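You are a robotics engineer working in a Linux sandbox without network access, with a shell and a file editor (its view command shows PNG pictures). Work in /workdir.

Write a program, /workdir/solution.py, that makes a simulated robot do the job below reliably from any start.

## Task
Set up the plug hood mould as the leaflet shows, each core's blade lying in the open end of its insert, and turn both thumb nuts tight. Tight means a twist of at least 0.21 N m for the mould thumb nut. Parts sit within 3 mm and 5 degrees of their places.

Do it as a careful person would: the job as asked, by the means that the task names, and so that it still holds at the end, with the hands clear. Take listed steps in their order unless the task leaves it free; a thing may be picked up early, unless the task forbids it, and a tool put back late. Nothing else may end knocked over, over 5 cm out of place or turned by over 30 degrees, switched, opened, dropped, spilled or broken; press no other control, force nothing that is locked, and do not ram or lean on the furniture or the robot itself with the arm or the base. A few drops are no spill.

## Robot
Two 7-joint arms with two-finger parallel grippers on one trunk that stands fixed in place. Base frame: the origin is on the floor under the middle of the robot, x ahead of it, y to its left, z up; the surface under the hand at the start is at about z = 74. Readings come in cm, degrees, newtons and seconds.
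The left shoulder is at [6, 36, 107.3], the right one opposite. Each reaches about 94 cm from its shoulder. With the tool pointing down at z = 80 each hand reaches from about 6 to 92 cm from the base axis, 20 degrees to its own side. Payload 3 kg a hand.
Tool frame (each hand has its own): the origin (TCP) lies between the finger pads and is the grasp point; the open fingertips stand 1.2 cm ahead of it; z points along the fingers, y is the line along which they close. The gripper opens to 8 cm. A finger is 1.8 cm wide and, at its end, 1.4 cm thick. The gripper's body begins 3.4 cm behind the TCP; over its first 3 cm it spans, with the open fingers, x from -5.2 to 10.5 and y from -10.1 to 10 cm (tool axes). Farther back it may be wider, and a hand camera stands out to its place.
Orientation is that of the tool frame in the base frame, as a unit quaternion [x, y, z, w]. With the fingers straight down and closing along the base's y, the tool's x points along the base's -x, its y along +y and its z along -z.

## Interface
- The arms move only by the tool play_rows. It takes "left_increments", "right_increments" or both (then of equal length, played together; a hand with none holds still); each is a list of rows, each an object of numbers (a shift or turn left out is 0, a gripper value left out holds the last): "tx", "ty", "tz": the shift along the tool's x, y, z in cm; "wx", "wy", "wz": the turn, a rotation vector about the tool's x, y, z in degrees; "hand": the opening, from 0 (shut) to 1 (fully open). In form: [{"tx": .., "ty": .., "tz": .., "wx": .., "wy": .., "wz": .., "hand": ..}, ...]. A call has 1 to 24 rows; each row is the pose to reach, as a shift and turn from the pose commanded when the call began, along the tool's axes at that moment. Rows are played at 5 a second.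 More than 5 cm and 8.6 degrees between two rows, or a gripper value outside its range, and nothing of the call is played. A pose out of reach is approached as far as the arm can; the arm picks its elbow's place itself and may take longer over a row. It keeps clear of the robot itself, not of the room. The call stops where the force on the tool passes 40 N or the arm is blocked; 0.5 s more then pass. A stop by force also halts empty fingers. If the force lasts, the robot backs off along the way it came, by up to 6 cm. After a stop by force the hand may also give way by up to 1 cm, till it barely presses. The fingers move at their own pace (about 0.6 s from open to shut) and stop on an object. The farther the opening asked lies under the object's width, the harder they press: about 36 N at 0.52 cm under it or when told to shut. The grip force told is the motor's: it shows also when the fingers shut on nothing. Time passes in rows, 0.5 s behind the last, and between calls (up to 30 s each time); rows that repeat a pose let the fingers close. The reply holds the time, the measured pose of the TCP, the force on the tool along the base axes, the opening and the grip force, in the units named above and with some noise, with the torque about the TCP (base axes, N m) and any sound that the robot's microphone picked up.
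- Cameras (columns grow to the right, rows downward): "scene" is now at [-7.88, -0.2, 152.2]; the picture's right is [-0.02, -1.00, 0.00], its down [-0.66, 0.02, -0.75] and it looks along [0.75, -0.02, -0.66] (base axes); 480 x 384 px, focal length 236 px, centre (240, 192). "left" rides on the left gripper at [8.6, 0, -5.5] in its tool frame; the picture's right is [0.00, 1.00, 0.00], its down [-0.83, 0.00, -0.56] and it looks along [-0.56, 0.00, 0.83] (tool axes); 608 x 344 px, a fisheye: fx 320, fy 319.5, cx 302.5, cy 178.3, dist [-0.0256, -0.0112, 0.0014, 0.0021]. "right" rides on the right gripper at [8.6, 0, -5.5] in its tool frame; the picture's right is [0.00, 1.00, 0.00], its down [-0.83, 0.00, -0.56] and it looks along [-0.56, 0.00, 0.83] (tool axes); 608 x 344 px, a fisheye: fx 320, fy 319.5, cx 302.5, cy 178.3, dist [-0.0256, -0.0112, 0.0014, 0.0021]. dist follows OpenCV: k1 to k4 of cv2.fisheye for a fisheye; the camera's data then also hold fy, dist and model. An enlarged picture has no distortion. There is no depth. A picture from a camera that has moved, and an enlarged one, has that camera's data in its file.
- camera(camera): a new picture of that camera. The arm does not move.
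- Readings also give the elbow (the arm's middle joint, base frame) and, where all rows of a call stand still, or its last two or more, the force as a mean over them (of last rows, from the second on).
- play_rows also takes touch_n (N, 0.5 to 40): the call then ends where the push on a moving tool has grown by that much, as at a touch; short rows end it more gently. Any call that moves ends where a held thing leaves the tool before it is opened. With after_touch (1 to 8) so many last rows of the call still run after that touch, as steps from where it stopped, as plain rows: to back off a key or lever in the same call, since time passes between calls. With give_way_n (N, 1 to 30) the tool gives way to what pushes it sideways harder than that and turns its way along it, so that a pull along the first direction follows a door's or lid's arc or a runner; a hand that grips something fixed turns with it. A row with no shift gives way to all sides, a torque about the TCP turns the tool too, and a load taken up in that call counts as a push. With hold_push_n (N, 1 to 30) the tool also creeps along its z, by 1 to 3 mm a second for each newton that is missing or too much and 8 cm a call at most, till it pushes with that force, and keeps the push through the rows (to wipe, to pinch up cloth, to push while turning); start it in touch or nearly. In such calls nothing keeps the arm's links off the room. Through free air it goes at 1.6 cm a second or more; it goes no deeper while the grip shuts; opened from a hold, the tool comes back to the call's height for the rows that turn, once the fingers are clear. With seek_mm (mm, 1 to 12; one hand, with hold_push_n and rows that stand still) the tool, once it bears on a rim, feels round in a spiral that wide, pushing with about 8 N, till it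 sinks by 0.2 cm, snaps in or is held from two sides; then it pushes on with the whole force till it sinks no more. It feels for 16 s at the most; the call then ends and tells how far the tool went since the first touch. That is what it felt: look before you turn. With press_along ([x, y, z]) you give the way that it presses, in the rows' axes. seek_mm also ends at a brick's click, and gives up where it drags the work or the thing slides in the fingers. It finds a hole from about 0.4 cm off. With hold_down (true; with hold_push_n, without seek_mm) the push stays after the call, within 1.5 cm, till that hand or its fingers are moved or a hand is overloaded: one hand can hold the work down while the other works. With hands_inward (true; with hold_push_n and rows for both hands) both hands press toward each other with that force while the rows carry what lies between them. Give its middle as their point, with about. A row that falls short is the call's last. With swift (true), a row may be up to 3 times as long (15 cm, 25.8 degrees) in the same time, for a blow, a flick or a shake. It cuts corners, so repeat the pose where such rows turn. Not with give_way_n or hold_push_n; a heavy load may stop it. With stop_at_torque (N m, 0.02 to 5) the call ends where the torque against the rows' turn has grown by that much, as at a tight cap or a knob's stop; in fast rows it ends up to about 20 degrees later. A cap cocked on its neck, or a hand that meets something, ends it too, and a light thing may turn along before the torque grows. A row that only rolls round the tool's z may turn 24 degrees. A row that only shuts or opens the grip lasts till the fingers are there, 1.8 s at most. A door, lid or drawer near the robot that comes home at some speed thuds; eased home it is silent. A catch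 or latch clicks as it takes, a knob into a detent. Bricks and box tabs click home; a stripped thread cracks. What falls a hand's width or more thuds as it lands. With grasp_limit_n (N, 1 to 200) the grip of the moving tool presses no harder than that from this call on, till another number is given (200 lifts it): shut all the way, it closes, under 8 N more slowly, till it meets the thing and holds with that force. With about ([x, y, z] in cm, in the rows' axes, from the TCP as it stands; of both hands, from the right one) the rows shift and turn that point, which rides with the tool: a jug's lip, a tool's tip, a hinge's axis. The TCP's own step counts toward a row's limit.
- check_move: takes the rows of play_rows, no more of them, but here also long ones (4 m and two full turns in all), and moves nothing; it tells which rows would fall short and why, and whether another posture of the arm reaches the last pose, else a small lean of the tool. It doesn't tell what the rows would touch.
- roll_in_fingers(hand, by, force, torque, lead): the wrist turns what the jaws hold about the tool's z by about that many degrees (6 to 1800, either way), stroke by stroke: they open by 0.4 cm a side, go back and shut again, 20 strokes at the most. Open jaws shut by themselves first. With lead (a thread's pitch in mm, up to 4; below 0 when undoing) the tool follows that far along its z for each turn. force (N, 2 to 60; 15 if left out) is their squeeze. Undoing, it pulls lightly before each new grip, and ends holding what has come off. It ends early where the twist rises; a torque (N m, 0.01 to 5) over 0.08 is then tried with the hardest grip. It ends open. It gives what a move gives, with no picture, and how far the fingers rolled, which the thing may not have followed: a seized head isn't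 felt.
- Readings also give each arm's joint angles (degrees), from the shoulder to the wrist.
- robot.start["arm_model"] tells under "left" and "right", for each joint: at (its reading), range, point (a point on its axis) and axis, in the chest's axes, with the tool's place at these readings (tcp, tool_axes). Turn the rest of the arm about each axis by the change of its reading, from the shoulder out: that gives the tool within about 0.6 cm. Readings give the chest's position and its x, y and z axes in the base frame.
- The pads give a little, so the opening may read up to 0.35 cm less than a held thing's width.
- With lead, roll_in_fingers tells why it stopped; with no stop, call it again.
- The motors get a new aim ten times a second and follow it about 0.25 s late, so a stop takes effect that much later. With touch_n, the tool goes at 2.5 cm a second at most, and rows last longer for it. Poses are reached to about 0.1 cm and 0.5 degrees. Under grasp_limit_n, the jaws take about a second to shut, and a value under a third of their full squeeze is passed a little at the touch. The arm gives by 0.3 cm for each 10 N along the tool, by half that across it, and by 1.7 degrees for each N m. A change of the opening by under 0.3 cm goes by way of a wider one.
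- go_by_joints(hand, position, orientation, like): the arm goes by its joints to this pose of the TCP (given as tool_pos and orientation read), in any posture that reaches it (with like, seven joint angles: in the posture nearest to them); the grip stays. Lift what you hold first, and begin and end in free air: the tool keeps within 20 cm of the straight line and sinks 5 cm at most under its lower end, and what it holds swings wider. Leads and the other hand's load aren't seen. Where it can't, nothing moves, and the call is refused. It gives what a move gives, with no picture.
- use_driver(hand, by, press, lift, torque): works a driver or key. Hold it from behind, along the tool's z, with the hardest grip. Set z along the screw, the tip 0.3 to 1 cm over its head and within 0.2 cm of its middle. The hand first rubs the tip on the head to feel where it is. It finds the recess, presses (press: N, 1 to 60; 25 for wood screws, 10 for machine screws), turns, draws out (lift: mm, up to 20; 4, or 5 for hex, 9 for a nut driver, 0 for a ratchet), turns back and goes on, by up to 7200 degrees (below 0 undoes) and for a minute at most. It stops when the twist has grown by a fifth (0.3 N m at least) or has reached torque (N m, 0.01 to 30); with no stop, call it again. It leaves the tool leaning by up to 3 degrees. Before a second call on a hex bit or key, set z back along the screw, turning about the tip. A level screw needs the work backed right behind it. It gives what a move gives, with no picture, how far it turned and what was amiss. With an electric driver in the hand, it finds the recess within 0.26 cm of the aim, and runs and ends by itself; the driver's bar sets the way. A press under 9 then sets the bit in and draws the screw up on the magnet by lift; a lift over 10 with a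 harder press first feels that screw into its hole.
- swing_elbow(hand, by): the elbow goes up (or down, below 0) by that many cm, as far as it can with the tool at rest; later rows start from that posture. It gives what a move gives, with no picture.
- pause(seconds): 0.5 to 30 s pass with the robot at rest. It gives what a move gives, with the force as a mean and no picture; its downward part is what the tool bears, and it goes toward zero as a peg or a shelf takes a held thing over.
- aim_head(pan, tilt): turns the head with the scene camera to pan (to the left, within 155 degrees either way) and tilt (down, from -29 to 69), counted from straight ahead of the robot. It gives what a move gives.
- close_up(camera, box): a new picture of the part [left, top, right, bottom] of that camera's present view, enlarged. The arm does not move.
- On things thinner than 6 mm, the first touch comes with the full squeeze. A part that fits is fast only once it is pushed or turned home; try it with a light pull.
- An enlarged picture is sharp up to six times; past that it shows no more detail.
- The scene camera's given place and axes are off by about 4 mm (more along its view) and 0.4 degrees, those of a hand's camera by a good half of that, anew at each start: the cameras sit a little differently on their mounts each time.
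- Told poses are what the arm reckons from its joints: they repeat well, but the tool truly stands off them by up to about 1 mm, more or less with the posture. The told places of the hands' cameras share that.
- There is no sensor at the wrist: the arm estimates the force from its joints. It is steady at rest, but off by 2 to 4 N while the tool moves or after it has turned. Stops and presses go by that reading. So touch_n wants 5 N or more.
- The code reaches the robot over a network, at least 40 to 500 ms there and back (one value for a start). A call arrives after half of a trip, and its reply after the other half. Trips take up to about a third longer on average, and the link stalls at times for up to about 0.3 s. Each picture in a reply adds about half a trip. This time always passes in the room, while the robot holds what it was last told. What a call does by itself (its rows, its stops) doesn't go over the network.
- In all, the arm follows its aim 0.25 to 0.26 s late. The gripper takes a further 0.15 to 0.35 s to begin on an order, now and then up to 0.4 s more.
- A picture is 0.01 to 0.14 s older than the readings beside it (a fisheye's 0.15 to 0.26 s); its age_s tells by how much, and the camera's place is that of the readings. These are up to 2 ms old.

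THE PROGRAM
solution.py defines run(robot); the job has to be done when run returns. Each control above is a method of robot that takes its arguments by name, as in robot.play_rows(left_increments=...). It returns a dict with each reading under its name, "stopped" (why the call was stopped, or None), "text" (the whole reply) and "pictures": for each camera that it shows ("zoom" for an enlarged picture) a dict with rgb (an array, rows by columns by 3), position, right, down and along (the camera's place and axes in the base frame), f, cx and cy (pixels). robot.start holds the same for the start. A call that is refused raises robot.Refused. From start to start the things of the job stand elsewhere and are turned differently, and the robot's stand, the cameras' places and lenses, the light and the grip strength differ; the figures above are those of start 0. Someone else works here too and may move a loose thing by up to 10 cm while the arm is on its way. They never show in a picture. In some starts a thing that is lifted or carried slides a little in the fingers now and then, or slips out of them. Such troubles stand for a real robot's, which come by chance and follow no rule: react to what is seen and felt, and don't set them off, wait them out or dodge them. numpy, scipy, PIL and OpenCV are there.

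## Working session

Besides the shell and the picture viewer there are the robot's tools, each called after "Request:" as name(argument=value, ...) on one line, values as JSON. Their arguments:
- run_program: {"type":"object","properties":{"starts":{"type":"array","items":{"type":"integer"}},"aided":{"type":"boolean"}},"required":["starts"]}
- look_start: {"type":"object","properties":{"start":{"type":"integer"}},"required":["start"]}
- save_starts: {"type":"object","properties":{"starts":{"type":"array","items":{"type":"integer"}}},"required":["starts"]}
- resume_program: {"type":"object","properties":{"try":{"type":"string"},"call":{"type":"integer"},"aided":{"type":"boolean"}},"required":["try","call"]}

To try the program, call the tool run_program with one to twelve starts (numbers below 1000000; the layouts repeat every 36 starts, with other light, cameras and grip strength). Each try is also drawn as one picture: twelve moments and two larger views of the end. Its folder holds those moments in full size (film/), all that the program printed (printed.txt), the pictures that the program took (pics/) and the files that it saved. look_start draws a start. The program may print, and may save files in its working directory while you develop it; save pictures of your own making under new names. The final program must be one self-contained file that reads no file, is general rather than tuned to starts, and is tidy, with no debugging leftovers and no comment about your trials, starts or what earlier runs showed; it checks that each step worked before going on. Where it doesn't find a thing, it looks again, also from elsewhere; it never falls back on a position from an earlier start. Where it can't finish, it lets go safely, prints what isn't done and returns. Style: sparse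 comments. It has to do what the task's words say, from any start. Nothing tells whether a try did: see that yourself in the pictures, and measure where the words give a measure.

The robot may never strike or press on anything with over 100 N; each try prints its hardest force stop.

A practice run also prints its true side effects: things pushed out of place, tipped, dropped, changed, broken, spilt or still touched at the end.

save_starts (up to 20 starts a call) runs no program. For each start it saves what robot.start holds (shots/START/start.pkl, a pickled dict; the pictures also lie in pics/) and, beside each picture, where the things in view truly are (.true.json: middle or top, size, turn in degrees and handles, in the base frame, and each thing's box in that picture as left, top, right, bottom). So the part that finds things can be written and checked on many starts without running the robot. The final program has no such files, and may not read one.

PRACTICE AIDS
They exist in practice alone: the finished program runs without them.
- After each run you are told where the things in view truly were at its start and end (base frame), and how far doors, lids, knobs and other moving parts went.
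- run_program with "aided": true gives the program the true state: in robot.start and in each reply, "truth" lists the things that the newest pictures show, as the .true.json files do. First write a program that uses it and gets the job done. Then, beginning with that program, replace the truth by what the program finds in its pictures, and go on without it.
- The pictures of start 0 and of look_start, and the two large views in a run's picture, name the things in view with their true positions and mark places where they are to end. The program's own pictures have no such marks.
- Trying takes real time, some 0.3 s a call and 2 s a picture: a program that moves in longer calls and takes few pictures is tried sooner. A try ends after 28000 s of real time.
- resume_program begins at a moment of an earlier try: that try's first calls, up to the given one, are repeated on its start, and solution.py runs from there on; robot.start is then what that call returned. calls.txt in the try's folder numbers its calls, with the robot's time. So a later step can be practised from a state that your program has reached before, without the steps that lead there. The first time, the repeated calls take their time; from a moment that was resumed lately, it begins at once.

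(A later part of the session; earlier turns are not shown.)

Request:
run_program(starts=[258,259,260,261,262,263,264,265,266,267,268,269])

```text
start 258: the program ran to its end; ended at 748 s after 402 calls; force stops 0; side effects: hm sprue is still touched; picture: runs/033_start258/film.png
truly, at the start (base frame, cm): brass cavity insert middle [58.0, 21.3, 75.0], turned -147.0 degrees; wide core pin middle [52.5, -30.9, 75.6], turned -75.0 degrees; copper cavity insert middle [67.1, 17.7, 75.0], turned 23.0 degrees; slim core pin middle [53.4, -25.8, 75.6], turned -80.0 degrees; copper cavity insert middle [47.7, -0.4, 75.0], turned -156.0 degrees; slim core pin middle [38.9, -30.9, 75.6], turned 161.0 degrees; brass cavity insert middle [66.6, 10.8, 75.0], turned 176.0 degrees; wide core pin middle [62.8, -30.2, 75.6], turned 29.0 degrees; guide pin middle [68.7, 5.3, 76.1], turned 8.0 degrees; guide pin middle [61.7, 4.7, 76.1], turned 160.0 degrees; mould top plate middle [73.5, -13.3, 74.8], turned -88.0 degrees; sprue bush middle [74.1, -37.9, 75.4], turned 179.0 degrees; mould thumb nut middle [82.1, -11.4, 74.8], turned 174.0 degrees; mould thumb nut middle [81.4, -0.5, 74.8], turned 127.0 degrees; guide rod middle [72.5, -43.9, 84.2], turned -90.0 degrees; nylon spacer middle [60.0, -43.9, 78.3], turned -90.0 degrees
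truly, at the end (base frame, cm): brass cavity insert middle [64.3, -16.4, 76.4], turned -90.0 degrees; wide core pin middle [62.2, -16.4, 77.0], turned -90.0 degrees; copper cavity insert middle [64.3, -9.2, 76.4], turned -90.0 degrees; slim core pin middle [62.2, -12.8, 77.0], turned -90.0 degrees; copper cavity insert middle [64.3, -12.8, 76.4], turned -89.0 degrees; slim core pin middle [62.2, -9.2, 77.0], turned -90.0 degrees; brass cavity insert middle [64.3, -5.6, 76.4], turned -90.0 degrees; wide core pin middle [62.2, -5.6, 77.0], turned -90.0 degrees; guide pin middle [64.3, -19.2, 77.5], turned -68.0 degrees; guide pin middle [64.3, -2.8, 77.5], turned 128.0 degrees; mould top plate middle [64.3, -10.9, 78.2], turned -90.0 degrees; sprue bush middle [64.6, -10.6, 84.6], turned 179.0 degrees; mould thumb nut middle [82.1, -11.4, 74.8], turned 174.0 degrees; mould thumb nut middle [81.4, -0.5, 74.8], turned 127.0 degrees; mould bolster middle [63.0, -11.0, 77.6], turned -90.0 degrees; guide pin block middle [78.0, 8.7, 74.9], turned -90.0 degrees
Setback with the sprue bush: the sprue bush does not go in
Setback with the sprue bush: there is nowhere to put the sprue bush down
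Setback with the sprue bush: there is nowhere to put the sprue bush down
Setback with the sprue bush: there is nowhere to put the sprue bush down
Setback with the sprue bush: there is nowhere to put the sprue bush down
Setback with the sprue bush: there is nowhere to put the sprue bush down
Setback with the sprue bush: there is nowhere to put the sprue bush down
Setback with the sprue bush: there is nowhere to put the sprue bush down
Setback with the sprue bush: there is nowhere to put the sprue bush down
Setback with the sprue bush: there is nowhere to put the sprue bush down
Setback with the sprue bush: there is nowhere to put the sprue bush down
Setback with the sprue bush: there is nowhere to put the sprue bush down
Setback with the sprue bush: there is nowhere to put the sprue bush down
Setback with the sprue bush: there is nowhere to put the sprue bush down
Setback with the sprue bush: there is nowhere to put the sprue bush down
Setback with the sprue bush: there is nowhere to put the sprue bush down
Setback with the sprue bush: there is nowhere to put the sprue bush down
Setback with the sprue bush: there is nowhere to put the sprue bush down
Setback with the sprue bush: there is nowhere to put the sprue bush down
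Setback with the sprue bush: there is nowhere to put the sprue bush down
Setback with the sprue bush: there is nowhere to put the sprue bush down
Setback with the sprue bush: there is nowhere to put the sprue bush down
Setback with the sprue bush: there is nowhere to put the sprue bush down
Setback with the sprue bush: there is nowhere to put the sprue bush down
Setback while clearing the hands: there is nowhere to put the sprue bush down
Setback while clearing the hands: there is nowhere to put the sprue bush down
Setback while clearing the hands: there is nowhere to put the sprue bush down
Not done: sprue bush, thumb nut, thumb nut

start 259: the program ran to its end; ended at 894 s after 354 calls; force stops 0; side effects: none; picture: runs/033_start259/film.png
truly, at the start (base frame, cm): brass cavity insert middle [56.9, 19.6, 75.0], turned -114.0 degrees; wide core pin middle [54.7, -29.8, 75.6], turned -115.0 degrees; copper cavity insert middle [64.6, 15.3, 75.0], turned -109.0 degrees; slim core pin middle [86.6, -31.1, 75.6], turned 65.0 degrees; copper cavity insert middle [50.4, 6.6, 75.0], turned -86.0 degrees; slim core pin middle [67.9, -32.0, 75.6], turned 40.0 degrees; brass cavity insert middle [53.9, 11.5, 75.0], turned -86.0 degrees; wide core pin middle [48.7, -14.0, 75.6], turned -43.0 degrees; guide pin middle [79.9, -18.8, 76.1], turned -39.0 degrees; guide pin middle [80.6, -12.2, 76.1], turned -20.0 degrees; mould top plate middle [72.7, -7.6, 74.8], turned -93.0 degrees; sprue bush middle [83.3, -25.5, 75.2], turned -122.0 degrees; mould thumb nut middle [80.8, -3.5, 74.8], turned 176.0 degrees; mould thumb nut middle [63.8, -24.1, 74.8], turned -175.0 degrees; nylon spacer middle [60.0, -38.9, 78.3], turned -90.0 degrees; return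 spring middle [66.0, -38.9, 79.0], turned -90.0 degrees
truly, at the end (base frame, cm): brass cavity insert middle [64.3, -11.4, 76.4], turned -90.0 degrees; wide core pin middle [62.2, -0.5, 77.0], turned -90.0 degrees; copper cavity insert middle [64.3, -4.2, 76.4], turned -90.0 degrees; slim core pin middle [62.2, -4.1, 77.0], turned -90.0 degrees; copper cavity insert middle [64.3, -7.8, 76.4], turned -90.0 degrees; slim core pin middle [62.2, -7.8, 77.0], turned -90.0 degrees; brass cavity insert middle [64.3, -0.6, 76.4], turned -90.0 degrees; wide core pin middle [62.2, -11.4, 77.0], turned -90.0 degrees; guide pin middle [64.3, -14.2, 77.5], turned -114.0 degrees; guide pin middle [64.3, 2.2, 77.5], turned 70.0 degrees; mould top plate middle [64.2, -6.0, 78.2], turned -90.0 degrees; sprue bush middle [64.2, -6.0, 79.2], turned -122.0 degrees; mould thumb nut middle [64.3, 4.8, 79.8], turned 160.0 degrees; mould thumb nut middle [64.3, -16.8, 79.8], turned 152.0 degrees; nylon spacer middle [60.0, -44.5, 78.3], turned -90.0 degrees; nylon spacer middle [60.0, -38.9, 78.3], turned -90.0 degrees
The mould is set up and both thumb nuts are tight.

start 260: the program ran to its end; ended at 993 s after 427 calls; force stops 0; side effects: none; picture: runs/033_start260/film.png
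truly, at the start (base frame, cm): brass cavity insert middle [52.3, 14.3, 75.0], turned -90.0 degrees; wide core pin middle [51.5, -9.8, 75.6], turned -37.0 degrees; copper cavity insert middle [74.1, 19.0, 75.0], turned -83.0 degrees; slim core pin middle [50.7, -0.4, 75.6], turned 70.0 degrees; copper cavity insert middle [61.1, 11.9, 75.0], turned 70.0 degrees; slim core pin middle [53.1, -20.6, 75.6], turned -65.0 degrees; brass cavity insert middle [70.6, 11.4, 75.0], turned 42.0 degrees; wide core pin middle [59.1, -12.6, 75.6], turned -3.0 degrees; guide pin middle [64.2, -22.8, 76.1], turned -115.0 degrees; guide pin middle [86.1, 6.3, 76.1], turned 16.0 degrees; mould top plate middle [80.0, -6.0, 74.8], turned -90.0 degrees; sprue bush middle [76.2, -28.8, 75.2], turned -23.0 degrees; mould thumb nut middle [85.4, 22.1, 74.8], turned 91.0 degrees; mould thumb nut middle [87.8, -8.4, 74.8], turned -161.0 degrees; mould bolster middle [68.0, -6.0, 77.6], turned -90.0 degrees; nylon spacer middle [65.0, -38.9, 78.3], turned -90.0 degrees
truly, at the end (base frame, cm): brass cavity insert middle [69.3, -11.4, 76.4], turned -90.0 degrees; wide core pin middle [67.2, -11.4, 77.0], turned -90.0 degrees; copper cavity insert middle [69.3, -7.8, 76.4], turned -90.0 degrees; slim core pin middle [67.2, -4.2, 77.0], turned -91.0 degrees; copper cavity insert middle [69.3, -4.2, 76.4], turned -90.0 degrees; slim core pin middle [67.2, -7.8, 77.0], turned -90.0 degrees; brass cavity insert middle [69.3, -0.6, 76.4], turned -90.0 degrees; wide core pin middle [67.2, -0.7, 77.0], turned -91.0 degrees; guide pin middle [69.3, -14.2, 77.5], turned 169.0 degrees; guide pin middle [69.3, 2.2, 77.5], turned 121.0 degrees; mould top plate middle [69.3, -6.0, 78.2], turned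 -90.0 degrees; sprue bush middle [69.3, -6.0, 79.2], turned -23.0 degrees; mould thumb nut middle [69.3, -16.8, 79.8], turned 18.0 degrees; mould thumb nut middle [69.3, 4.8, 79.8], turned 96.0 degrees; nylon spacer middle [65.0, -44.5, 78.3], turned -90.0 degrees; nylon spacer middle [65.0, -38.9, 78.3], turned -90.0 degrees
Setback with the slim core: stopped in row 7 (left hand): the held thing left the tool; the commanded pose is now the measured one
The mould is set up and both thumb nuts are tight.

start 261: the program ran to its end; ended at 628 s after 330 calls; force stops 0; side effects: hm core1 is still touched; picture: runs/033_start261/film.png
truly, at the start (base frame, cm): brass cavity insert middle [50.4, 18.1, 75.0], turned -84.0 degrees; wide core pin middle [59.0, -26.1, 75.6], turned -31.0 degrees; copper cavity insert middle [61.7, 21.4, 75.0], turned -97.0 degrees; slim core pin middle [67.1, -26.2, 75.6], turned -122.0 degrees; copper cavity insert middle [52.4, 9.8, 75.0], turned 93.0 degrees; slim core pin middle [82.3, 5.2, 75.6], turned -117.0 degrees; brass cavity insert middle [65.0, 9.8, 75.0], turned -89.0 degrees; wide core pin middle [74.1, -9.0, 75.6], turned 13.0 degrees; guide pin middle [72.1, -2.7, 76.1], turned 34.0 degrees; guide pin middle [75.7, 21.0, 76.1], turned 176.0 degrees; mould top plate middle [46.2, -5.3, 74.8], turned 59.0 degrees; sprue bush middle [82.9, -4.7, 75.2], turned 172.0 degrees; mould thumb nut middle [72.1, 6.1, 74.8], turned 147.0 degrees; mould thumb nut middle [77.3, -18.2, 74.8], turned -106.0 degrees; nylon spacer middle [60.0, -38.9, 78.3], turned -90.0 degrees; guide rod middle [72.5, -38.9, 84.2], turned -90.0 degrees
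truly, at the end (base frame, cm): brass cavity insert middle [64.3, -0.6, 76.4], turned -90.0 degrees; wide core pin middle [62.2, -11.4, 77.0], turned -90.0 degrees; copper cavity insert middle [64.3, -7.8, 76.4], turned -90.0 degrees; slim core pin middle [62.2, -7.9, 83.1], turned -90.0 degrees; copper cavity insert middle [64.3, -4.2, 76.4], turned -90.0 degrees; slim core pin middle [82.3, 5.2, 75.6], turned -117.0 degrees; brass cavity insert middle [64.3, -11.4, 76.4], turned -90.0 degrees; wide core pin middle [62.2, -0.6, 77.0], turned -90.0 degrees; guide pin middle [72.1, -2.7, 76.1], turned 34.0 degrees; guide pin middle [75.7, 21.0, 76.1], turned 176.0 degrees; mould top plate middle [46.2, -5.3, 74.8], turned 59.0 degrees; sprue bush middle [82.9, -4.7, 75.2], turned 172.0 degrees; mould thumb nut middle [72.1, 6.1, 74.8], turned 147.0 degrees; mould thumb nut middle [77.3, -18.2, 74.8], turned -106.0 degrees; mould bolster middle [63.0, -6.0, 77.6], turned -90.0 degrees; sprue bush block middle [77.5, -25.7, 74.8], turned -90.0 degrees
Setback with the wide core: stopped in row 10 (right hand): the held thing left the tool; the commanded pose is now the measured one
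Setback with the slim core: the slim core does not go in
Setback with the slim core: a pose is out of reach
Setback with the slim core: a pose is out of reach
Setback with the slim core: a pose is out of reach
Setback with the slim core: a pose is out of reach
Setback with the slim core: a pose is out of reach
Setback with the slim core: a pose is out of reach
Setback with the slim core: a pose is out of reach
Setback with the slim core: a pose is out of reach
Setback with the slim core: a pose is out of reach
Setback with the slim core: a pose is out of reach
Setback with the slim core: a pose is out of reach
Setback with the slim core: a pose is out of reach
Setback with the slim core: a pose is out of reach
Setback with the slim core: a pose is out of reach
Setback with the slim core: a pose is out of reach
Setback with the slim core: a pose is out of reach
Setback with the slim core: a pose is out of reach
Setback with the slim core: a pose is out of reach
Setback with the slim core: a pose is out of reach
Setback with the slim core: a pose is out of reach
Setback with the slim core: a pose is out of reach
Setback with the slim core: a pose is out of reach
Setback with the slim core: a pose is out of reach
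Setback while clearing the hands: a pose is out of reach
Setback while clearing the hands: a pose is out of reach
Setback while clearing the hands: a pose is out of reach
Not done: slim core, slim core, guide pin, guide pin, top plate, sprue bush, thumb nut, thumb nut

start 262: the program ran to its end; ended at 893 s after 345 calls; force stops 0; side effects: none; picture: runs/033_start262/film.png
truly, at the start (base frame, cm): brass cavity insert middle [53.1, 7.1, 75.0], turned -59.0 degrees; wide core pin middle [55.1, -31.1, 75.6], turned 133.0 degrees; copper cavity insert middle [64.3, 18.9, 75.0], turned -103.0 degrees; slim core pin middle [62.5, -29.9, 75.6], turned 79.0 degrees; copper cavity insert middle [59.1, 10.6, 75.0], turned -103.0 degrees; slim core pin middle [48.8, -13.6, 75.6], turned -168.0 degrees; brass cavity insert middle [66.4, 12.3, 75.0], turned -105.0 degrees; wide core pin middle [71.3, -27.8, 75.6], turned 165.0 degrees; guide pin middle [53.5, -7.0, 76.1], turned 120.0 degrees; guide pin middle [52.9, 2.4, 76.1], turned 59.0 degrees; mould top plate middle [72.7, -6.9, 74.8], turned -89.0 degrees; sprue bush middle [79.7, -31.6, 75.2], turned 32.0 degrees; mould thumb nut middle [72.2, 25.1, 74.8], turned 42.0 degrees; mould thumb nut middle [80.0, -19.0, 74.8], turned -163.0 degrees; nylon spacer middle [60.0, -38.9, 78.3], turned -90.0 degrees; guide pin block middle [78.0, 13.7, 74.9], turned -90.0 degrees
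truly, at the end (base frame, cm): brass cavity insert middle [64.3, -0.6, 76.4], turned -90.0 degrees; wide core pin middle [62.1, -0.6, 77.0], turned -90.0 degrees; copper cavity insert middle [64.3, -4.1, 76.4], turned -90.0 degrees; slim core pin middle [62.1, -4.2, 77.0], turned -90.0 degrees; copper cavity insert middle [64.3, -7.7, 76.4], turned -90.0 degrees; slim core pin middle [62.2, -7.7, 77.0], turned -90.0 degrees; brass cavity insert middle [64.3, -11.3, 76.4], turned -90.0 degrees; wide core pin middle [62.2, -11.3, 77.0], turned -90.0 degrees; guide pin middle [64.3, -14.1, 77.5], turned 44.0 degrees; guide pin middle [64.2, 2.3, 77.5], turned 149.0 degrees; mould top plate middle [64.2, -6.0, 78.2], turned -90.0 degrees; sprue bush middle [64.2, -5.9, 79.2], turned 62.0 degrees; mould thumb nut middle [64.2, 4.8, 79.8], turned -27.0 degrees; mould thumb nut middle [64.3, -16.8, 79.8], turned -173.0 degrees; nylon spacer middle [60.0, -44.5, 78.3], turned -90.0 degrees; nylon spacer middle [60.0, -38.9, 78.3], turned -90.0 degrees
Setback with the thumb nut: the thumb nut is not in the fingers
The mould is set up and both thumb nuts are tight.

start 263: the program ran to its end; ended at 863 s after 404 calls; force stops 0; side effects: none; picture: runs/033_start263/film.png
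truly, at the start (base frame, cm): brass cavity insert middle [65.9, 29.1, 75.0], turned -163.0 degrees; wide core pin middle [41.1, -1.3, 75.6], turned 88.0 degrees; copper cavity insert middle [63.4, 22.2, 75.0], turned -96.0 degrees; slim core pin middle [54.1, -7.5, 75.6], turned 17.0 degrees; copper cavity insert middle [49.6, 19.2, 75.0], turned -133.0 degrees; slim core pin middle [64.2, -24.2, 75.6], turned -179.0 degrees; brass cavity insert middle [66.8, 16.0, 75.0], turned -120.0 degrees; wide core pin middle [50.9, 0.5, 75.6], turned 45.0 degrees; guide pin middle [82.6, 28.4, 76.1], turned 100.0 degrees; guide pin middle [70.3, 2.4, 76.1], turned 49.0 degrees; mould top plate middle [75.0, -1.0, 74.8], turned -90.0 degrees; sprue bush middle [84.3, -14.7, 75.2], turned 7.0 degrees; mould thumb nut middle [83.4, -9.1, 74.8], turned 57.0 degrees; mould thumb nut middle [83.2, 5.3, 74.8], turned 46.0 degrees; press iron middle [80.0, -36.7, 87.8], turned -90.0 degrees; guide rod middle [72.5, -33.9, 84.2], turned -90.0 degrees
truly, at the end (base frame, cm): brass cavity insert middle [64.3, 4.4, 76.4], turned -90.0 degrees; wide core pin middle [62.2, 4.4, 77.0], turned -90.0 degrees; copper cavity insert middle [64.3, -2.8, 76.4], turned -90.0 degrees; slim core pin middle [62.2, -2.8, 77.0], turned -90.0 degrees; copper cavity insert middle [64.3, 0.8, 76.4], turned -90.0 degrees; slim core pin middle [62.2, 0.8, 77.0], turned -90.0 degrees; brass cavity insert middle [64.3, -6.4, 76.4], turned -90.0 degrees; wide core pin middle [62.2, -6.4, 77.0], turned -90.0 degrees; guide pin middle [64.3, 7.2, 77.5], turned 70.0 degrees; guide pin middle [64.3, -9.2, 77.5], turned -40.0 degrees; mould top plate middle [64.2, -1.1, 78.2], turned -90.0 degrees; sprue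 bush middle [64.2, -1.0, 79.2], turned 7.0 degrees; mould thumb nut middle [64.3, -11.8, 79.8], turned 13.0 degrees; mould thumb nut middle [64.3, 9.8, 79.8], turned 18.0 degrees; nylon spacer middle [60.0, -39.5, 78.3], turned -90.0 degrees; nylon spacer middle [60.0, -33.9, 78.3], turned -90.0 degrees
Setback with the copper insert: the fingers met something on the way to the copper insert
Setback with the thumb nut: stopped in row 8 (right hand): the held thing left the tool; the commanded pose is now the measured one
The mould is set up and both thumb nuts are tight.

start 264: the program ran to its end; ended at 836 s after 381 calls; force stops 0; side effects: none; picture: runs/033_start264/film.png
truly, at the start (base frame, cm): brass cavity insert middle [55.2, 6.6, 75.0], turned -86.0 degrees; wide core pin middle [52.9, 1.5, 75.6], turned 113.0 degrees; copper cavity insert middle [67.2, 12.8, 75.0], turned -89.0 degrees; slim core pin middle [42.5, -1.5, 75.6], turned -24.0 degrees; copper cavity insert middle [50.0, -7.4, 75.0], turned -62.0 degrees; slim core pin middle [38.6, -32.5, 75.6], turned 122.0 degrees; brass cavity insert middle [63.7, 7.4, 75.0], turned -97.0 degrees; wide core pin middle [69.9, -30.9, 75.6], turned 77.0 degrees; guide pin middle [48.5, -3.2, 76.1], turned -166.0 degrees; guide pin middle [85.6, -13.1, 76.1], turned -162.0 degrees; mould top plate middle [72.2, -12.6, 74.8], turned -93.0 degrees; sprue bush middle [47.0, -25.0, 75.2], turned 102.0 degrees; mould thumb nut middle [80.9, -5.1, 74.8], turned 180.0 degrees; mould thumb nut middle [78.5, -21.6, 74.8], turned -85.0 degrees; mould bolster middle [63.0, -11.0, 77.6], turned -90.0 degrees; nylon spacer middle [60.0, -43.9, 78.3], turned -90.0 degrees
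truly, at the end (base frame, cm): brass cavity insert middle [64.3, -16.4, 76.4], turned -90.0 degrees; wide core pin middle [62.2, -16.4, 77.0], turned -90.0 degrees; copper cavity insert middle [64.3, -12.7, 76.4], turned -90.0 degrees; slim core pin middle [62.1, -12.8, 77.0], turned -90.0 degrees; copper cavity insert middle [64.3, -9.2, 76.4], turned -90.0 degrees; slim core pin middle [62.2, -9.2, 77.0], turned -90.0 degrees; brass cavity insert middle [64.3, -5.6, 76.4], turned -90.0 degrees; wide core pin middle [62.1, -5.6, 77.0], turned -90.0 degrees; guide pin middle [64.3, -19.2, 77.5], turned -61.0 degrees; guide pin middle [64.3, -2.8, 77.5], turned -87.0 degrees; mould top plate middle [64.3, -11.0, 78.2], turned -90.0 degrees; sprue bush middle [64.2, -11.0, 79.2], turned 101.0 degrees; mould thumb nut middle [64.3, -0.2, 79.8], turned 171.0 degrees; mould thumb nut middle [64.3, -21.8, 79.8], turned -109.0 degrees; nylon spacer middle [60.0, -49.5, 78.3], turned -90.0 degrees; nylon spacer middle [60.0, -43.9, 78.3], turned -90.0 degrees
Setback with the brass insert: the brass insert is not where it was seen
The mould is set up and both thumb nuts are tight.

start 265: the program ran to its end; ended at 2377 s after 678 calls; force stops 0; side effects: none; picture: runs/033_start265/film.png
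truly, at the start (base frame, cm): brass cavity insert middle [66.4, 12.1, 75.0], turned -76.0 degrees; wide core pin middle [80.0, -19.2, 75.6], turned -174.0 degrees; copper cavity insert middle [66.4, 16.6, 75.0], turned -94.0 degrees; slim core pin middle [47.4, -7.9, 75.6], turned 88.0 degrees; copper cavity insert middle [50.0, 2.2, 75.0], turned -105.0 degrees; slim core pin middle [63.3, -35.6, 75.6], turned -68.0 degrees; brass cavity insert middle [59.3, 5.5, 75.0], turned -88.0 degrees; wide core pin middle [88.3, -37.0, 75.6], turned 59.0 degrees; guide pin middle [50.0, -11.5, 76.1], turned 115.0 degrees; guide pin middle [81.3, -5.9, 76.1], turned -11.0 degrees; mould top plate middle [74.0, -11.2, 74.8], turned -91.0 degrees; sprue bush middle [51.2, -24.6, 75.2], turned -178.0 degrees; mould thumb nut middle [83.6, 21.5, 74.8], turned 51.0 degrees; mould thumb nut middle [80.9, 0.4, 74.8], turned -148.0 degrees; guide rod middle [72.5, -43.9, 84.2], turned -90.0 degrees; mould bolster middle [63.0, -11.0, 77.6], turned -90.0 degrees
truly, at the end (base frame, cm): brass cavity insert middle [64.3, -5.6, 76.4], turned -90.0 degrees; wide core pin middle [62.2, -16.4, 77.0], turned -90.0 degrees; copper cavity insert middle [64.3, -9.1, 76.4], turned -90.0 degrees; slim core pin middle [62.2, -9.2, 77.0], turned -90.0 degrees; copper cavity insert middle [64.3, -12.8, 76.4], turned -90.0 degrees; slim core pin middle [62.2, -12.8, 77.0], turned -90.0 degrees; brass cavity insert middle [64.3, -16.3, 76.4], turned -90.0 degrees; wide core pin middle [62.2, -5.5, 77.0], turned -90.0 degrees; guide pin middle [64.3, -19.1, 77.5], turned 47.0 degrees; guide pin middle [64.3, -2.8, 77.5], turned 58.0 degrees; mould top plate middle [69.0, -11.1, 76.0], turned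 -90.0 degrees; sprue bush middle [51.2, -24.6, 75.2], turned -178.0 degrees; mould thumb nut middle [45.0, -5.0, 74.8], turned 37.0 degrees; mould thumb nut middle [44.9, -13.0, 74.8], turned -144.0 degrees; nylon spacer middle [60.0, -49.5, 78.3], turned -90.0 degrees; nylon spacer middle [60.0, -43.9, 78.3], turned -90.0 degrees
Setback with the wide core: stopped in row 7 (right hand): the held thing left the tool; the commanded pose is now the measured one
Setback with the wide core: the wide core is not in the fingers
Setback with the slim core: the slim core has slid in the fingers
Setback with the guide pin: the guide pin is not in the fingers
Setback with the top plate: stopped in row 9 (right hand): the held thing left the tool; the commanded pose is now the measured one
Setback with the top plate: no top plate is within reach
Setback with the top plate: no top plate is within reach
Setback with the top plate: no top plate is within reach
Setback with the top plate: the top plate is not where it was seen
Setback with the top plate: no top plate is within reach
Setback with the top plate: no top plate is within reach
Setback with the top plate: no top plate is within reach
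Setback with the top plate: stopped in row 7 (left hand): the held thing left the tool; the commanded pose is now the measured one
Setback with the top plate: the thumb nut is not where it was seen
Setback with the top plate: no top plate is within reach
Setback with the top plate: no top plate is within reach
Setback with the top plate: no top plate is within reach
Setback with the top plate: no top plate is within reach
Setback with the top plate: no top plate is within reach
Setback with the top plate: no top plate is within reach
Setback with the top plate: the top plate is not where it was seen
Setback with the top plate: no top plate is within reach
Setback with the top plate: the top plate is not where it was seen
Setback with the top plate: no top plate is within reach
Setback with the top plate: the top plate is not where it was seen
Setback with the top plate: no top plate is within reach
Setback with the top plate: no top plate is within reach
Setback with the top plate: no top plate is within reach
Not done: top plate, sprue bush, thumb nut, thumb nut

start 266: the program ran to its end; ended at 810 s after 342 calls; force stops 0; side effects: none; picture: runs/033_start266/film.png
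truly, at the start (base frame, cm): brass cavity insert middle [58.4, 14.5, 75.0], turned -109.0 degrees; wide core pin middle [55.1, -7.8, 75.6], turned 21.0 degrees; copper cavity insert middle [65.7, 11.9, 75.0], turned -94.0 degrees; slim core pin middle [46.7, -10.5, 75.6], turned 90.0 degrees; copper cavity insert middle [50.1, 2.2, 75.0], turned -54.0 degrees; slim core pin middle [84.6, -12.6, 75.6], turned 4.0 degrees; brass cavity insert middle [57.9, 8.7, 75.0], turned -79.0 degrees; wide core pin middle [70.3, -8.8, 75.6], turned 166.0 degrees; guide pin middle [81.9, -5.4, 76.1], turned 46.0 degrees; guide pin middle [66.0, 5.9, 76.1], turned -166.0 degrees; mould top plate middle [76.4, -11.1, 74.8], turned -87.0 degrees; sprue bush middle [72.1, -27.6, 75.2], turned -46.0 degrees; mould thumb nut middle [83.9, 1.7, 74.8], turned -71.0 degrees; mould thumb nut middle [50.9, -22.1, 74.8], turned -31.0 degrees; mould bolster middle [63.0, -11.0, 77.6], turned -90.0 degrees; guide rod middle [72.5, -43.9, 84.2], turned -90.0 degrees
truly, at the end (base frame, cm): brass cavity insert middle [64.3, -16.4, 76.4], turned -90.0 degrees; wide core pin middle [62.2, -5.6, 77.0], turned -90.0 degrees; copper cavity insert middle [64.3, -12.8, 76.4], turned -90.0 degrees; slim core pin middle [62.2, -12.8, 77.0], turned -90.0 degrees; copper cavity insert middle [64.3, -9.2, 76.4], turned -90.0 degrees; slim core pin middle [62.3, -9.2, 77.0], turned -90.0 degrees; brass cavity insert middle [64.4, -5.6, 76.4], turned -90.0 degrees; wide core pin middle [62.2, -16.4, 77.0], turned -90.0 degrees; guide pin middle [64.4, -2.8, 77.5], turned 121.0 degrees; guide pin middle [64.3, -19.1, 77.5], turned 29.0 degrees; mould top plate middle [64.4, -11.0, 78.2], turned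 -90.0 degrees; sprue bush middle [64.4, -11.0, 79.2], turned -45.0 degrees; mould thumb nut middle [64.3, -0.2, 79.8], turned -53.0 degrees; mould thumb nut middle [64.3, -21.8, 79.8], turned -72.0 degrees; nylon spacer middle [60.0, -49.5, 78.3], turned -90.0 degrees; nylon spacer middle [60.0, -43.9, 78.3], turned -90.0 degrees
The mould is set up and both thumb nuts are tight.

start 267: the program ran to its end; ended at 743 s after 342 calls; force stops 0; side effects: none; picture: runs/033_start267/film.png
truly, at the start (base frame, cm): brass cavity insert middle [48.3, 17.6, 75.0], turned -49.0 degrees; wide core pin middle [41.0, -10.9, 75.6], turned 21.0 degrees; copper cavity insert middle [64.1, 23.0, 75.0], turned -69.0 degrees; slim core pin middle [81.5, -12.8, 75.6], turned -110.0 degrees; copper cavity insert middle [56.4, 17.1, 75.0], turned -95.0 degrees; slim core pin middle [48.3, 5.0, 75.6], turned -163.0 degrees; brass cavity insert middle [69.0, 18.1, 75.0], turned -98.0 degrees; wide core pin middle [54.1, 10.2, 75.6], turned -36.0 degrees; guide pin middle [63.9, 15.2, 76.1], turned -70.0 degrees; guide pin middle [70.2, 7.4, 76.1], turned -4.0 degrees; mould top plate middle [75.0, -1.0, 74.8], turned -90.0 degrees; sprue bush middle [50.6, -17.0, 75.2], turned 148.0 degrees; mould thumb nut middle [81.9, -1.0, 74.8], turned -49.0 degrees; mould thumb nut middle [50.8, -11.1, 74.8], turned -27.0 degrees; guide pin block middle [78.0, 18.7, 74.9], turned -90.0 degrees; nylon spacer middle [60.0, -33.9, 78.3], turned -90.0 degrees
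truly, at the end (base frame, cm): brass cavity insert middle [64.3, -6.4, 76.4], turned -90.0 degrees; wide core pin middle [62.2, 4.4, 77.0], turned -90.0 degrees; copper cavity insert middle [64.3, 0.9, 76.4], turned -90.0 degrees; slim core pin middle [62.2, 0.8, 77.0], turned -90.0 degrees; copper cavity insert middle [64.2, -2.7, 76.4], turned -90.0 degrees; slim core pin middle [62.2, -2.8, 77.0], turned -90.0 degrees; brass cavity insert middle [64.3, 4.5, 76.4], turned -90.0 degrees; wide core pin middle [62.2, -6.4, 77.0], turned -90.0 degrees; guide pin middle [64.3, 7.2, 77.5], turned -70.0 degrees; guide pin middle [64.3, -9.2, 77.5], turned -97.0 degrees; mould top plate middle [64.3, -1.0, 78.2], turned -90.0 degrees; sprue bush middle [64.3, -1.0, 79.2], turned 147.0 degrees; mould thumb nut middle [64.3, 9.8, 79.8], turned -65.0 degrees; mould thumb nut middle [64.3, -11.8, 79.8], turned -60.0 degrees; nylon spacer middle [60.0, -39.5, 78.3], turned -90.0 degrees; nylon spacer middle [60.0, -33.9, 78.3], turned -90.0 degrees
The mould is set up and both thumb nuts are tight.

start 268: the program ran to its end; ended at 943 s after 389 calls; force stops 0; side effects: none; picture: runs/033_start268/film.png
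truly, at the start (base frame, cm): brass cavity insert middle [61.4, 19.4, 75.0], turned -57.0 degrees; wide core pin middle [69.4, -29.6, 75.6], turned 172.0 degrees; copper cavity insert middle [70.8, 21.6, 75.0], turned -84.0 degrees; slim core pin middle [52.8, -26.5, 75.6], turned -85.0 degrees; copper cavity insert middle [50.6, 5.4, 75.0], turned -85.0 degrees; slim core pin middle [88.5, -32.2, 75.6], turned -171.0 degrees; brass cavity insert middle [72.9, 11.3, 75.0], turned -69.0 degrees; wide core pin middle [54.1, -2.5, 75.6], turned 164.0 degrees; guide pin middle [58.3, -4.3, 76.1], turned 46.0 degrees; guide pin middle [57.5, 10.9, 76.1], turned 58.0 degrees; mould top plate middle [79.8, -6.2, 74.8], turned -93.0 degrees; sprue bush middle [86.7, 6.4, 75.2], turned -1.0 degrees; mould thumb nut middle [87.1, -1.8, 74.8], turned -112.0 degrees; mould thumb nut middle [74.2, -22.5, 74.8], turned -92.0 degrees; nylon spacer middle [65.0, -38.9, 78.3], turned -90.0 degrees; mould bolster middle [68.0, -6.0, 77.6], turned -90.0 degrees
truly, at the end (base frame, cm): brass cavity insert middle [69.3, -11.4, 76.4], turned -90.0 degrees; wide core pin middle [67.2, -0.6, 77.0], turned -90.0 degrees; copper cavity insert middle [69.3, -4.2, 76.4], turned -90.0 degrees; slim core pin middle [67.2, -7.8, 77.0], turned -90.0 degrees; copper cavity insert middle [69.3, -7.8, 76.4], turned -90.0 degrees; slim core pin middle [67.2, -4.2, 77.0], turned -90.0 degrees; brass cavity insert middle [69.3, -0.6, 76.4], turned -90.0 degrees; wide core pin middle [67.1, -11.4, 77.0], turned -90.0 degrees; guide pin middle [69.3, 2.2, 77.5], turned 136.0 degrees; guide pin middle [69.2, -14.2, 77.5], turned 178.0 degrees; mould top plate middle [69.2, -5.9, 78.2], turned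 -90.0 degrees; sprue bush middle [69.2, -5.9, 79.2], turned -1.0 degrees; mould thumb nut middle [69.3, 4.8, 79.8], turned 115.0 degrees; mould thumb nut middle [69.2, -16.8, 79.8], turned -150.0 degrees; nylon spacer middle [65.0, -44.5, 78.3], turned -90.0 degrees; nylon spacer middle [65.0, -38.9, 78.3], turned -90.0 degrees
Setback with the brass insert: the brass insert is not in the fingers
The mould is set up and both thumb nuts are tight.

start 269: the program ran to its end; ended at 773 s after 338 calls; force stops 0; side effects: none; picture: runs/033_start269/film.png
truly, at the start (base frame, cm): brass cavity insert middle [58.8, 18.5, 75.0], turned -82.0 degrees; wide core pin middle [65.6, -21.2, 75.6], turned -19.0 degrees; copper cavity insert middle [66.0, 22.4, 75.0], turned -89.0 degrees; slim core pin middle [49.8, -8.1, 75.6], turned -42.0 degrees; copper cavity insert middle [46.6, 13.3, 75.0], turned -75.0 degrees; slim core pin middle [51.3, 0.1, 75.6], turned -56.0 degrees; brass cavity insert middle [65.2, 15.6, 75.0], turned -66.0 degrees; wide core pin middle [81.8, -13.1, 75.6], turned 177.0 degrees; guide pin middle [44.0, 4.6, 76.1], turned 69.0 degrees; guide pin middle [80.4, -0.5, 76.1], turned -136.0 degrees; mould top plate middle [74.9, 1.1, 74.8], turned 94.0 degrees; sprue bush middle [71.0, -25.3, 75.2], turned 12.0 degrees; mould thumb nut middle [82.4, 7.9, 74.8], turned -76.0 degrees; mould thumb nut middle [72.2, -15.0, 74.8], turned -1.0 degrees; nylon spacer middle [60.0, -33.9, 78.3], turned -90.0 degrees; return spring middle [66.0, -33.9, 79.0], turned -90.0 degrees
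truly, at the end (base frame, cm): brass cavity insert middle [64.3, -6.4, 76.4], turned -90.0 degrees; wide core pin middle [62.1, -6.4, 77.0], turned -90.0 degrees; copper cavity insert middle [64.2, -2.7, 76.4], turned -90.0 degrees; slim core pin middle [62.2, -2.8, 77.0], turned -90.0 degrees; copper cavity insert middle [64.2, 0.9, 76.4], turned -90.0 degrees; slim core pin middle [62.2, 0.9, 77.0], turned -90.0 degrees; brass cavity insert middle [64.3, 4.4, 76.4], turned -90.0 degrees; wide core pin middle [62.2, 4.4, 77.0], turned -90.0 degrees; guide pin middle [64.3, -9.1, 77.5], turned -7.0 degrees; guide pin middle [64.3, 7.2, 77.5], turned -61.0 degrees; mould top plate middle [64.2, -1.0, 78.2], turned 90.0 degrees; sprue bush middle [64.2, -0.9, 79.2], turned 27.0 degrees; mould thumb nut middle [64.2, 9.8, 79.8], turned -130.0 degrees; mould thumb nut middle [64.3, -11.8, 79.8], turned -27.0 degrees; nylon spacer middle [60.0, -39.5, 78.3], turned -90.0 degrees; nylon spacer middle [60.0, -33.9, 78.3], turned -90.0 degrees
The mould is set up and both thumb nuts are tight.
```

```bash
cd /workdir; ls runs/033_start258 | head; tail -42 runs/033_start258/calls.txt | head -5 | cut -c1-300; grep -n "" runs/033_start258/calls.txt | sed -n '352,378p' | cut -c1-200; ls runs/033_start258/pics | tail -12;  sed -n '284,306p' runs/033_start261/calls.txt | cut -c1-200; ls runs/033_start261/pics | tail -12
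```

```text
calls.txt
film
film.png
pics
printed.txt
solution.py
361 691.6 s play_rows
362 692.8 s play_rows
363 693.8 s play_rows
364 696.0 s play_rows
365 697.7 s play_rows
352:352 678.1 s play_rows
353:353 679.8 s play_rows
354:354 681.0 s play_rows
355:355 682.0 s play_rows
356:356 684.0 s play_rows
357:357 685.6 s play_rows
358:358 686.8 s play_rows
359:359 687.8 s play_rows
360:360 690.0 s play_rows
361:361 691.6 s play_rows
362:362 692.8 s play_rows
363:363 693.8 s play_rows
364:364 696.0 s play_rows
365:365 697.7 s play_rows
366:366 698.9 s play_rows
367:367 699.9 s play_rows
368:368 701.9 s play_rows
369:369 703.7 s play_rows
370:370 704.7 s play_rows
371:371 705.7 s play_rows
372:372 707.6 s play_rows
373:373 709.2 s play_rows
374:374 710.4 s play_rows
375:375 711.6 s play_rows
376:376 712.8 s play_rows
377:377 714.8 s play_rows
378:378 716.1 s play_rows
274_zoom.json
274_zoom.png
284_zoom.json
284_zoom.png
295_zoom.json
295_zoom.png
301_zoom.json
301_zoom.png
307_zoom.json
307_zoom.png
339_zoom.json
339_zoom.png
284 557.5 s play_rows
285 559.4 s play_rows
286 560.5 s play_rows
287 561.7 s play_rows
288 563.4 s play_rows
289 565.0 s play_rows
290 566.2 s play_rows
291 567.4 s play_rows
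292 569.1 s play_rows
293 571.0 s play_rows
294 572.2 s play_rows
295 573.4 s play_rows
296 575.1 s play_rows
297 576.8 s play_rows
298 578.0 s play_rows
299 579.1 s play_rows
300 580.9 s play_rows
301 582.6 s play_rows
302 583.8 s play_rows
303 585.1 s play_rows
304 586.5 s play_rows
305 588.8 s play_rows
306 590.4 s play_rows
212_zoom.json
212_zoom.png
214_zoom.json
214_zoom.png
223_zoom.json
223_zoom.png
225_zoom.json
225_zoom.png
231_zoom.json
231_zoom.png
263_zoom.json
263_zoom.png
```

```bash
cd /workdir && cat src/z_dev.py | sed -n 40,162p
```

```text
    return "{..}" if isinstance(a, (dict, View)) else str(a)


_print = print


def note(*args, view=None, things=()):
    tag = ""
    if view is not None:
        im = (255 * (np.clip(view.rgb[:, :, ::-1], 0, 255) / 255.) ** .7).astype(np.uint8).copy()
        for i, t in enumerate(things):
            for u in np.round(traced(view, t.shape, inverse(view.pose) @ t.pose)[1]).astype(int):
                im[u[1]:u[1] + 1 + (view.size[0] < 700), u[0]:u[0] + 1 + (view.size[0] < 700)] = (0, 255, 0) if i == 0 or len(things) > 3 else (0, 0, 255)
        _S["n"] += 1
        tag = "v%03d_%03d_%s.jpg" % (_S["call"], _S["n"], args[0])
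        cv2.putText(im, tag[:-4], (4, 20), 0, .7, (0, 255, 255), 2)
        cv2.imwrite(tag, im)
    _out("#%d" % _S["call"], *map(_fmt, args), tag, flush=True)


def _trace(cls, name):
    f = getattr(cls, name)

    def g(self, *a, **k):
        t0 = time.process_time()
        try:
            r = f(self, *a, **k)
        except Setback as e:
            note("!!", name, *a, "SETBACK:", e)
            raise
        note(name, *a, "->", r, "(%.1fs)" % (time.process_time() - t0))
        return r
    setattr(cls, name, g)


for _n in "plan inspect calibrate_hand search set_down draw_near tighten recover".split():
    if hasattr(Job, _n):
        _trace(Job, _n)
_install = Job.install


def _install_saved(self, seat):
    pickle.dump(dict(mend=[a.mend for a in self.arms], offset=[a.offset for a in self.arms], head=self.head_mend, level=self.level, bolster=self.bolster.pose,
                     fixtures=[(t.kind, t.pose) for t in self.fixtures], loose=[(t.kind, t.pose, t.score) for t in self.loose],
                     done=len(self.done), active=self.active and self.active.side), open("state_%03d.pkl" % _S["call"], "wb"))
    note("=====", seat)
    return _install(self, seat)


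Job.install = _install_saved
_choose = choose
_look = Arm.look


def _look_kept(self, *a, **k):
    _S["view"] = _look(self, *a, **k)
    return _S["view"]


Arm.look = _look_kept


def choose(found, wanted, eye, *a, **k):
    r = _choose(found, wanted, eye, *a, **k)
    if "view" in _S and np.allclose(eye, _S["view"].eye):
        note("look", sorted(found, key=lambda t: -t.evidence * t.score)[:3], view=_S["view"], things=r[:1])
    else:
        note("found", r)
    return r


class _Spy:
    def __init__(self, robot):
        self._r, self.start, self.Refused = robot, robot.start, robot.Refused

    def __getattr__(self, name):
        def call(**k):
            _S["call"] += 1
            r = getattr(self._r, name)(**k)
            if r.get("truth"):
                _S["truth"] = r["truth"] + (_S.get("truth", []) if k.get("camera") == "scene" and _S["log"][-1][1].get("camera") == "scene" else [])
            _S["log"].append((name, k, {a: b for a, b in r.items() if a != "pictures"},
                              {c: {a: b for a, b in p.items() if a != "rgb"} for c, p in (r.get("pictures") or {}).items()}))
            side = k.get("hand") or next((s for s in ("left", "right") if s + "_increments" in k), None)
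            if side and side + "_tool_pos" in r:
                rows = k.get(side + "_increments", [{}])
                _out("   .%d %s %s n%d %s t%.0f" % (_S["call"], name[:4], side[0], len(rows), {a: b for a, b in k.items() if "incr" not in a and a != "hand"} or "", r["time_s"]),
                      r[side + "_tool_pos"], "F", r[side + "_contact_force"], "w", r[side + "_gripper_width"], r[side + "_gripper_force"],
                      "q", np.round(r[side + "_joint angles"]).astype(int).tolist(), r["stopped"] or "", flush=True)
            return r
        return call


_run = run


def print(*a):
    _out(*a)
    _print("#%d" % _S["call"], " ".join(map(str, a)).replace("Setback with the ", "")[:1500 if "Trace" in str(a[0]) else 90])


def run(robot):
    spy = _Spy(robot)
    if RESUME:
        st = pickle.loads(RESUME)
        spy.start = st["start"]

        def begin(self):
            _S["job"] = self
            for a, m, o in zip(self.arms, st["mend"], st.get("offset", np.zeros((2, 3)))):
                a.mend, a.reading, a.offset = m, robot.start, o
            self.head_mend, self.level, self.bolster = st["head"], st["level"], Thing("bolster", st["bolster"])
            self.fixtures, self.loose = [Thing(*t) for t in st["fixtures"]], [Thing(*t) for t in st["loose"]]
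            self.done, self.active = SEATS[:st["done"]], next((a for a in self.arms if a.side == st["active"]), None)
        Job.begin = begin
        _S["call"] = RESUME_CALL
    t0 = time.time()
    try:
        _run(spy)
    except Exception:
        print(traceback.format_exc())
    print("END calls", _S["call"], "cpu %.0f real %.0f" % (time.process_time(), time.time() - t0))
    pickle.dump((spy.start, _S["log"]), open("log.pkl", "wb"))
```

```bash
cd /workdir && python3 - <<'E'
import cv2,numpy as np
R=[]
for run,cs in (('258',(284,295,301,339)),('261',(214,223,225,263))):
    R.append(np.hstack([cv2.resize((255*(cv2.imread(f'runs/033_start{run}/pics/{c}_zoom.png')/255.)**.75).astype(np.uint8),(400,400),interpolation=cv2.INTER_AREA) for c in cs]))
cv2.imwrite('tmp/p.png',np.vstack(R))
E
cat runs/033_start258/pics/295_zoom.json
```

```text
{"position": [71.5, -3.6, 80.54], "right": [0.7073, -0.7069, -0.0003], "down": [-0.1316, -0.1321, 0.9825], "along": [-0.6945, -0.6949, -0.1865], "f": 296.1, "cx": 309.5, "cy": 224.6, "age_s": 0.165}
```

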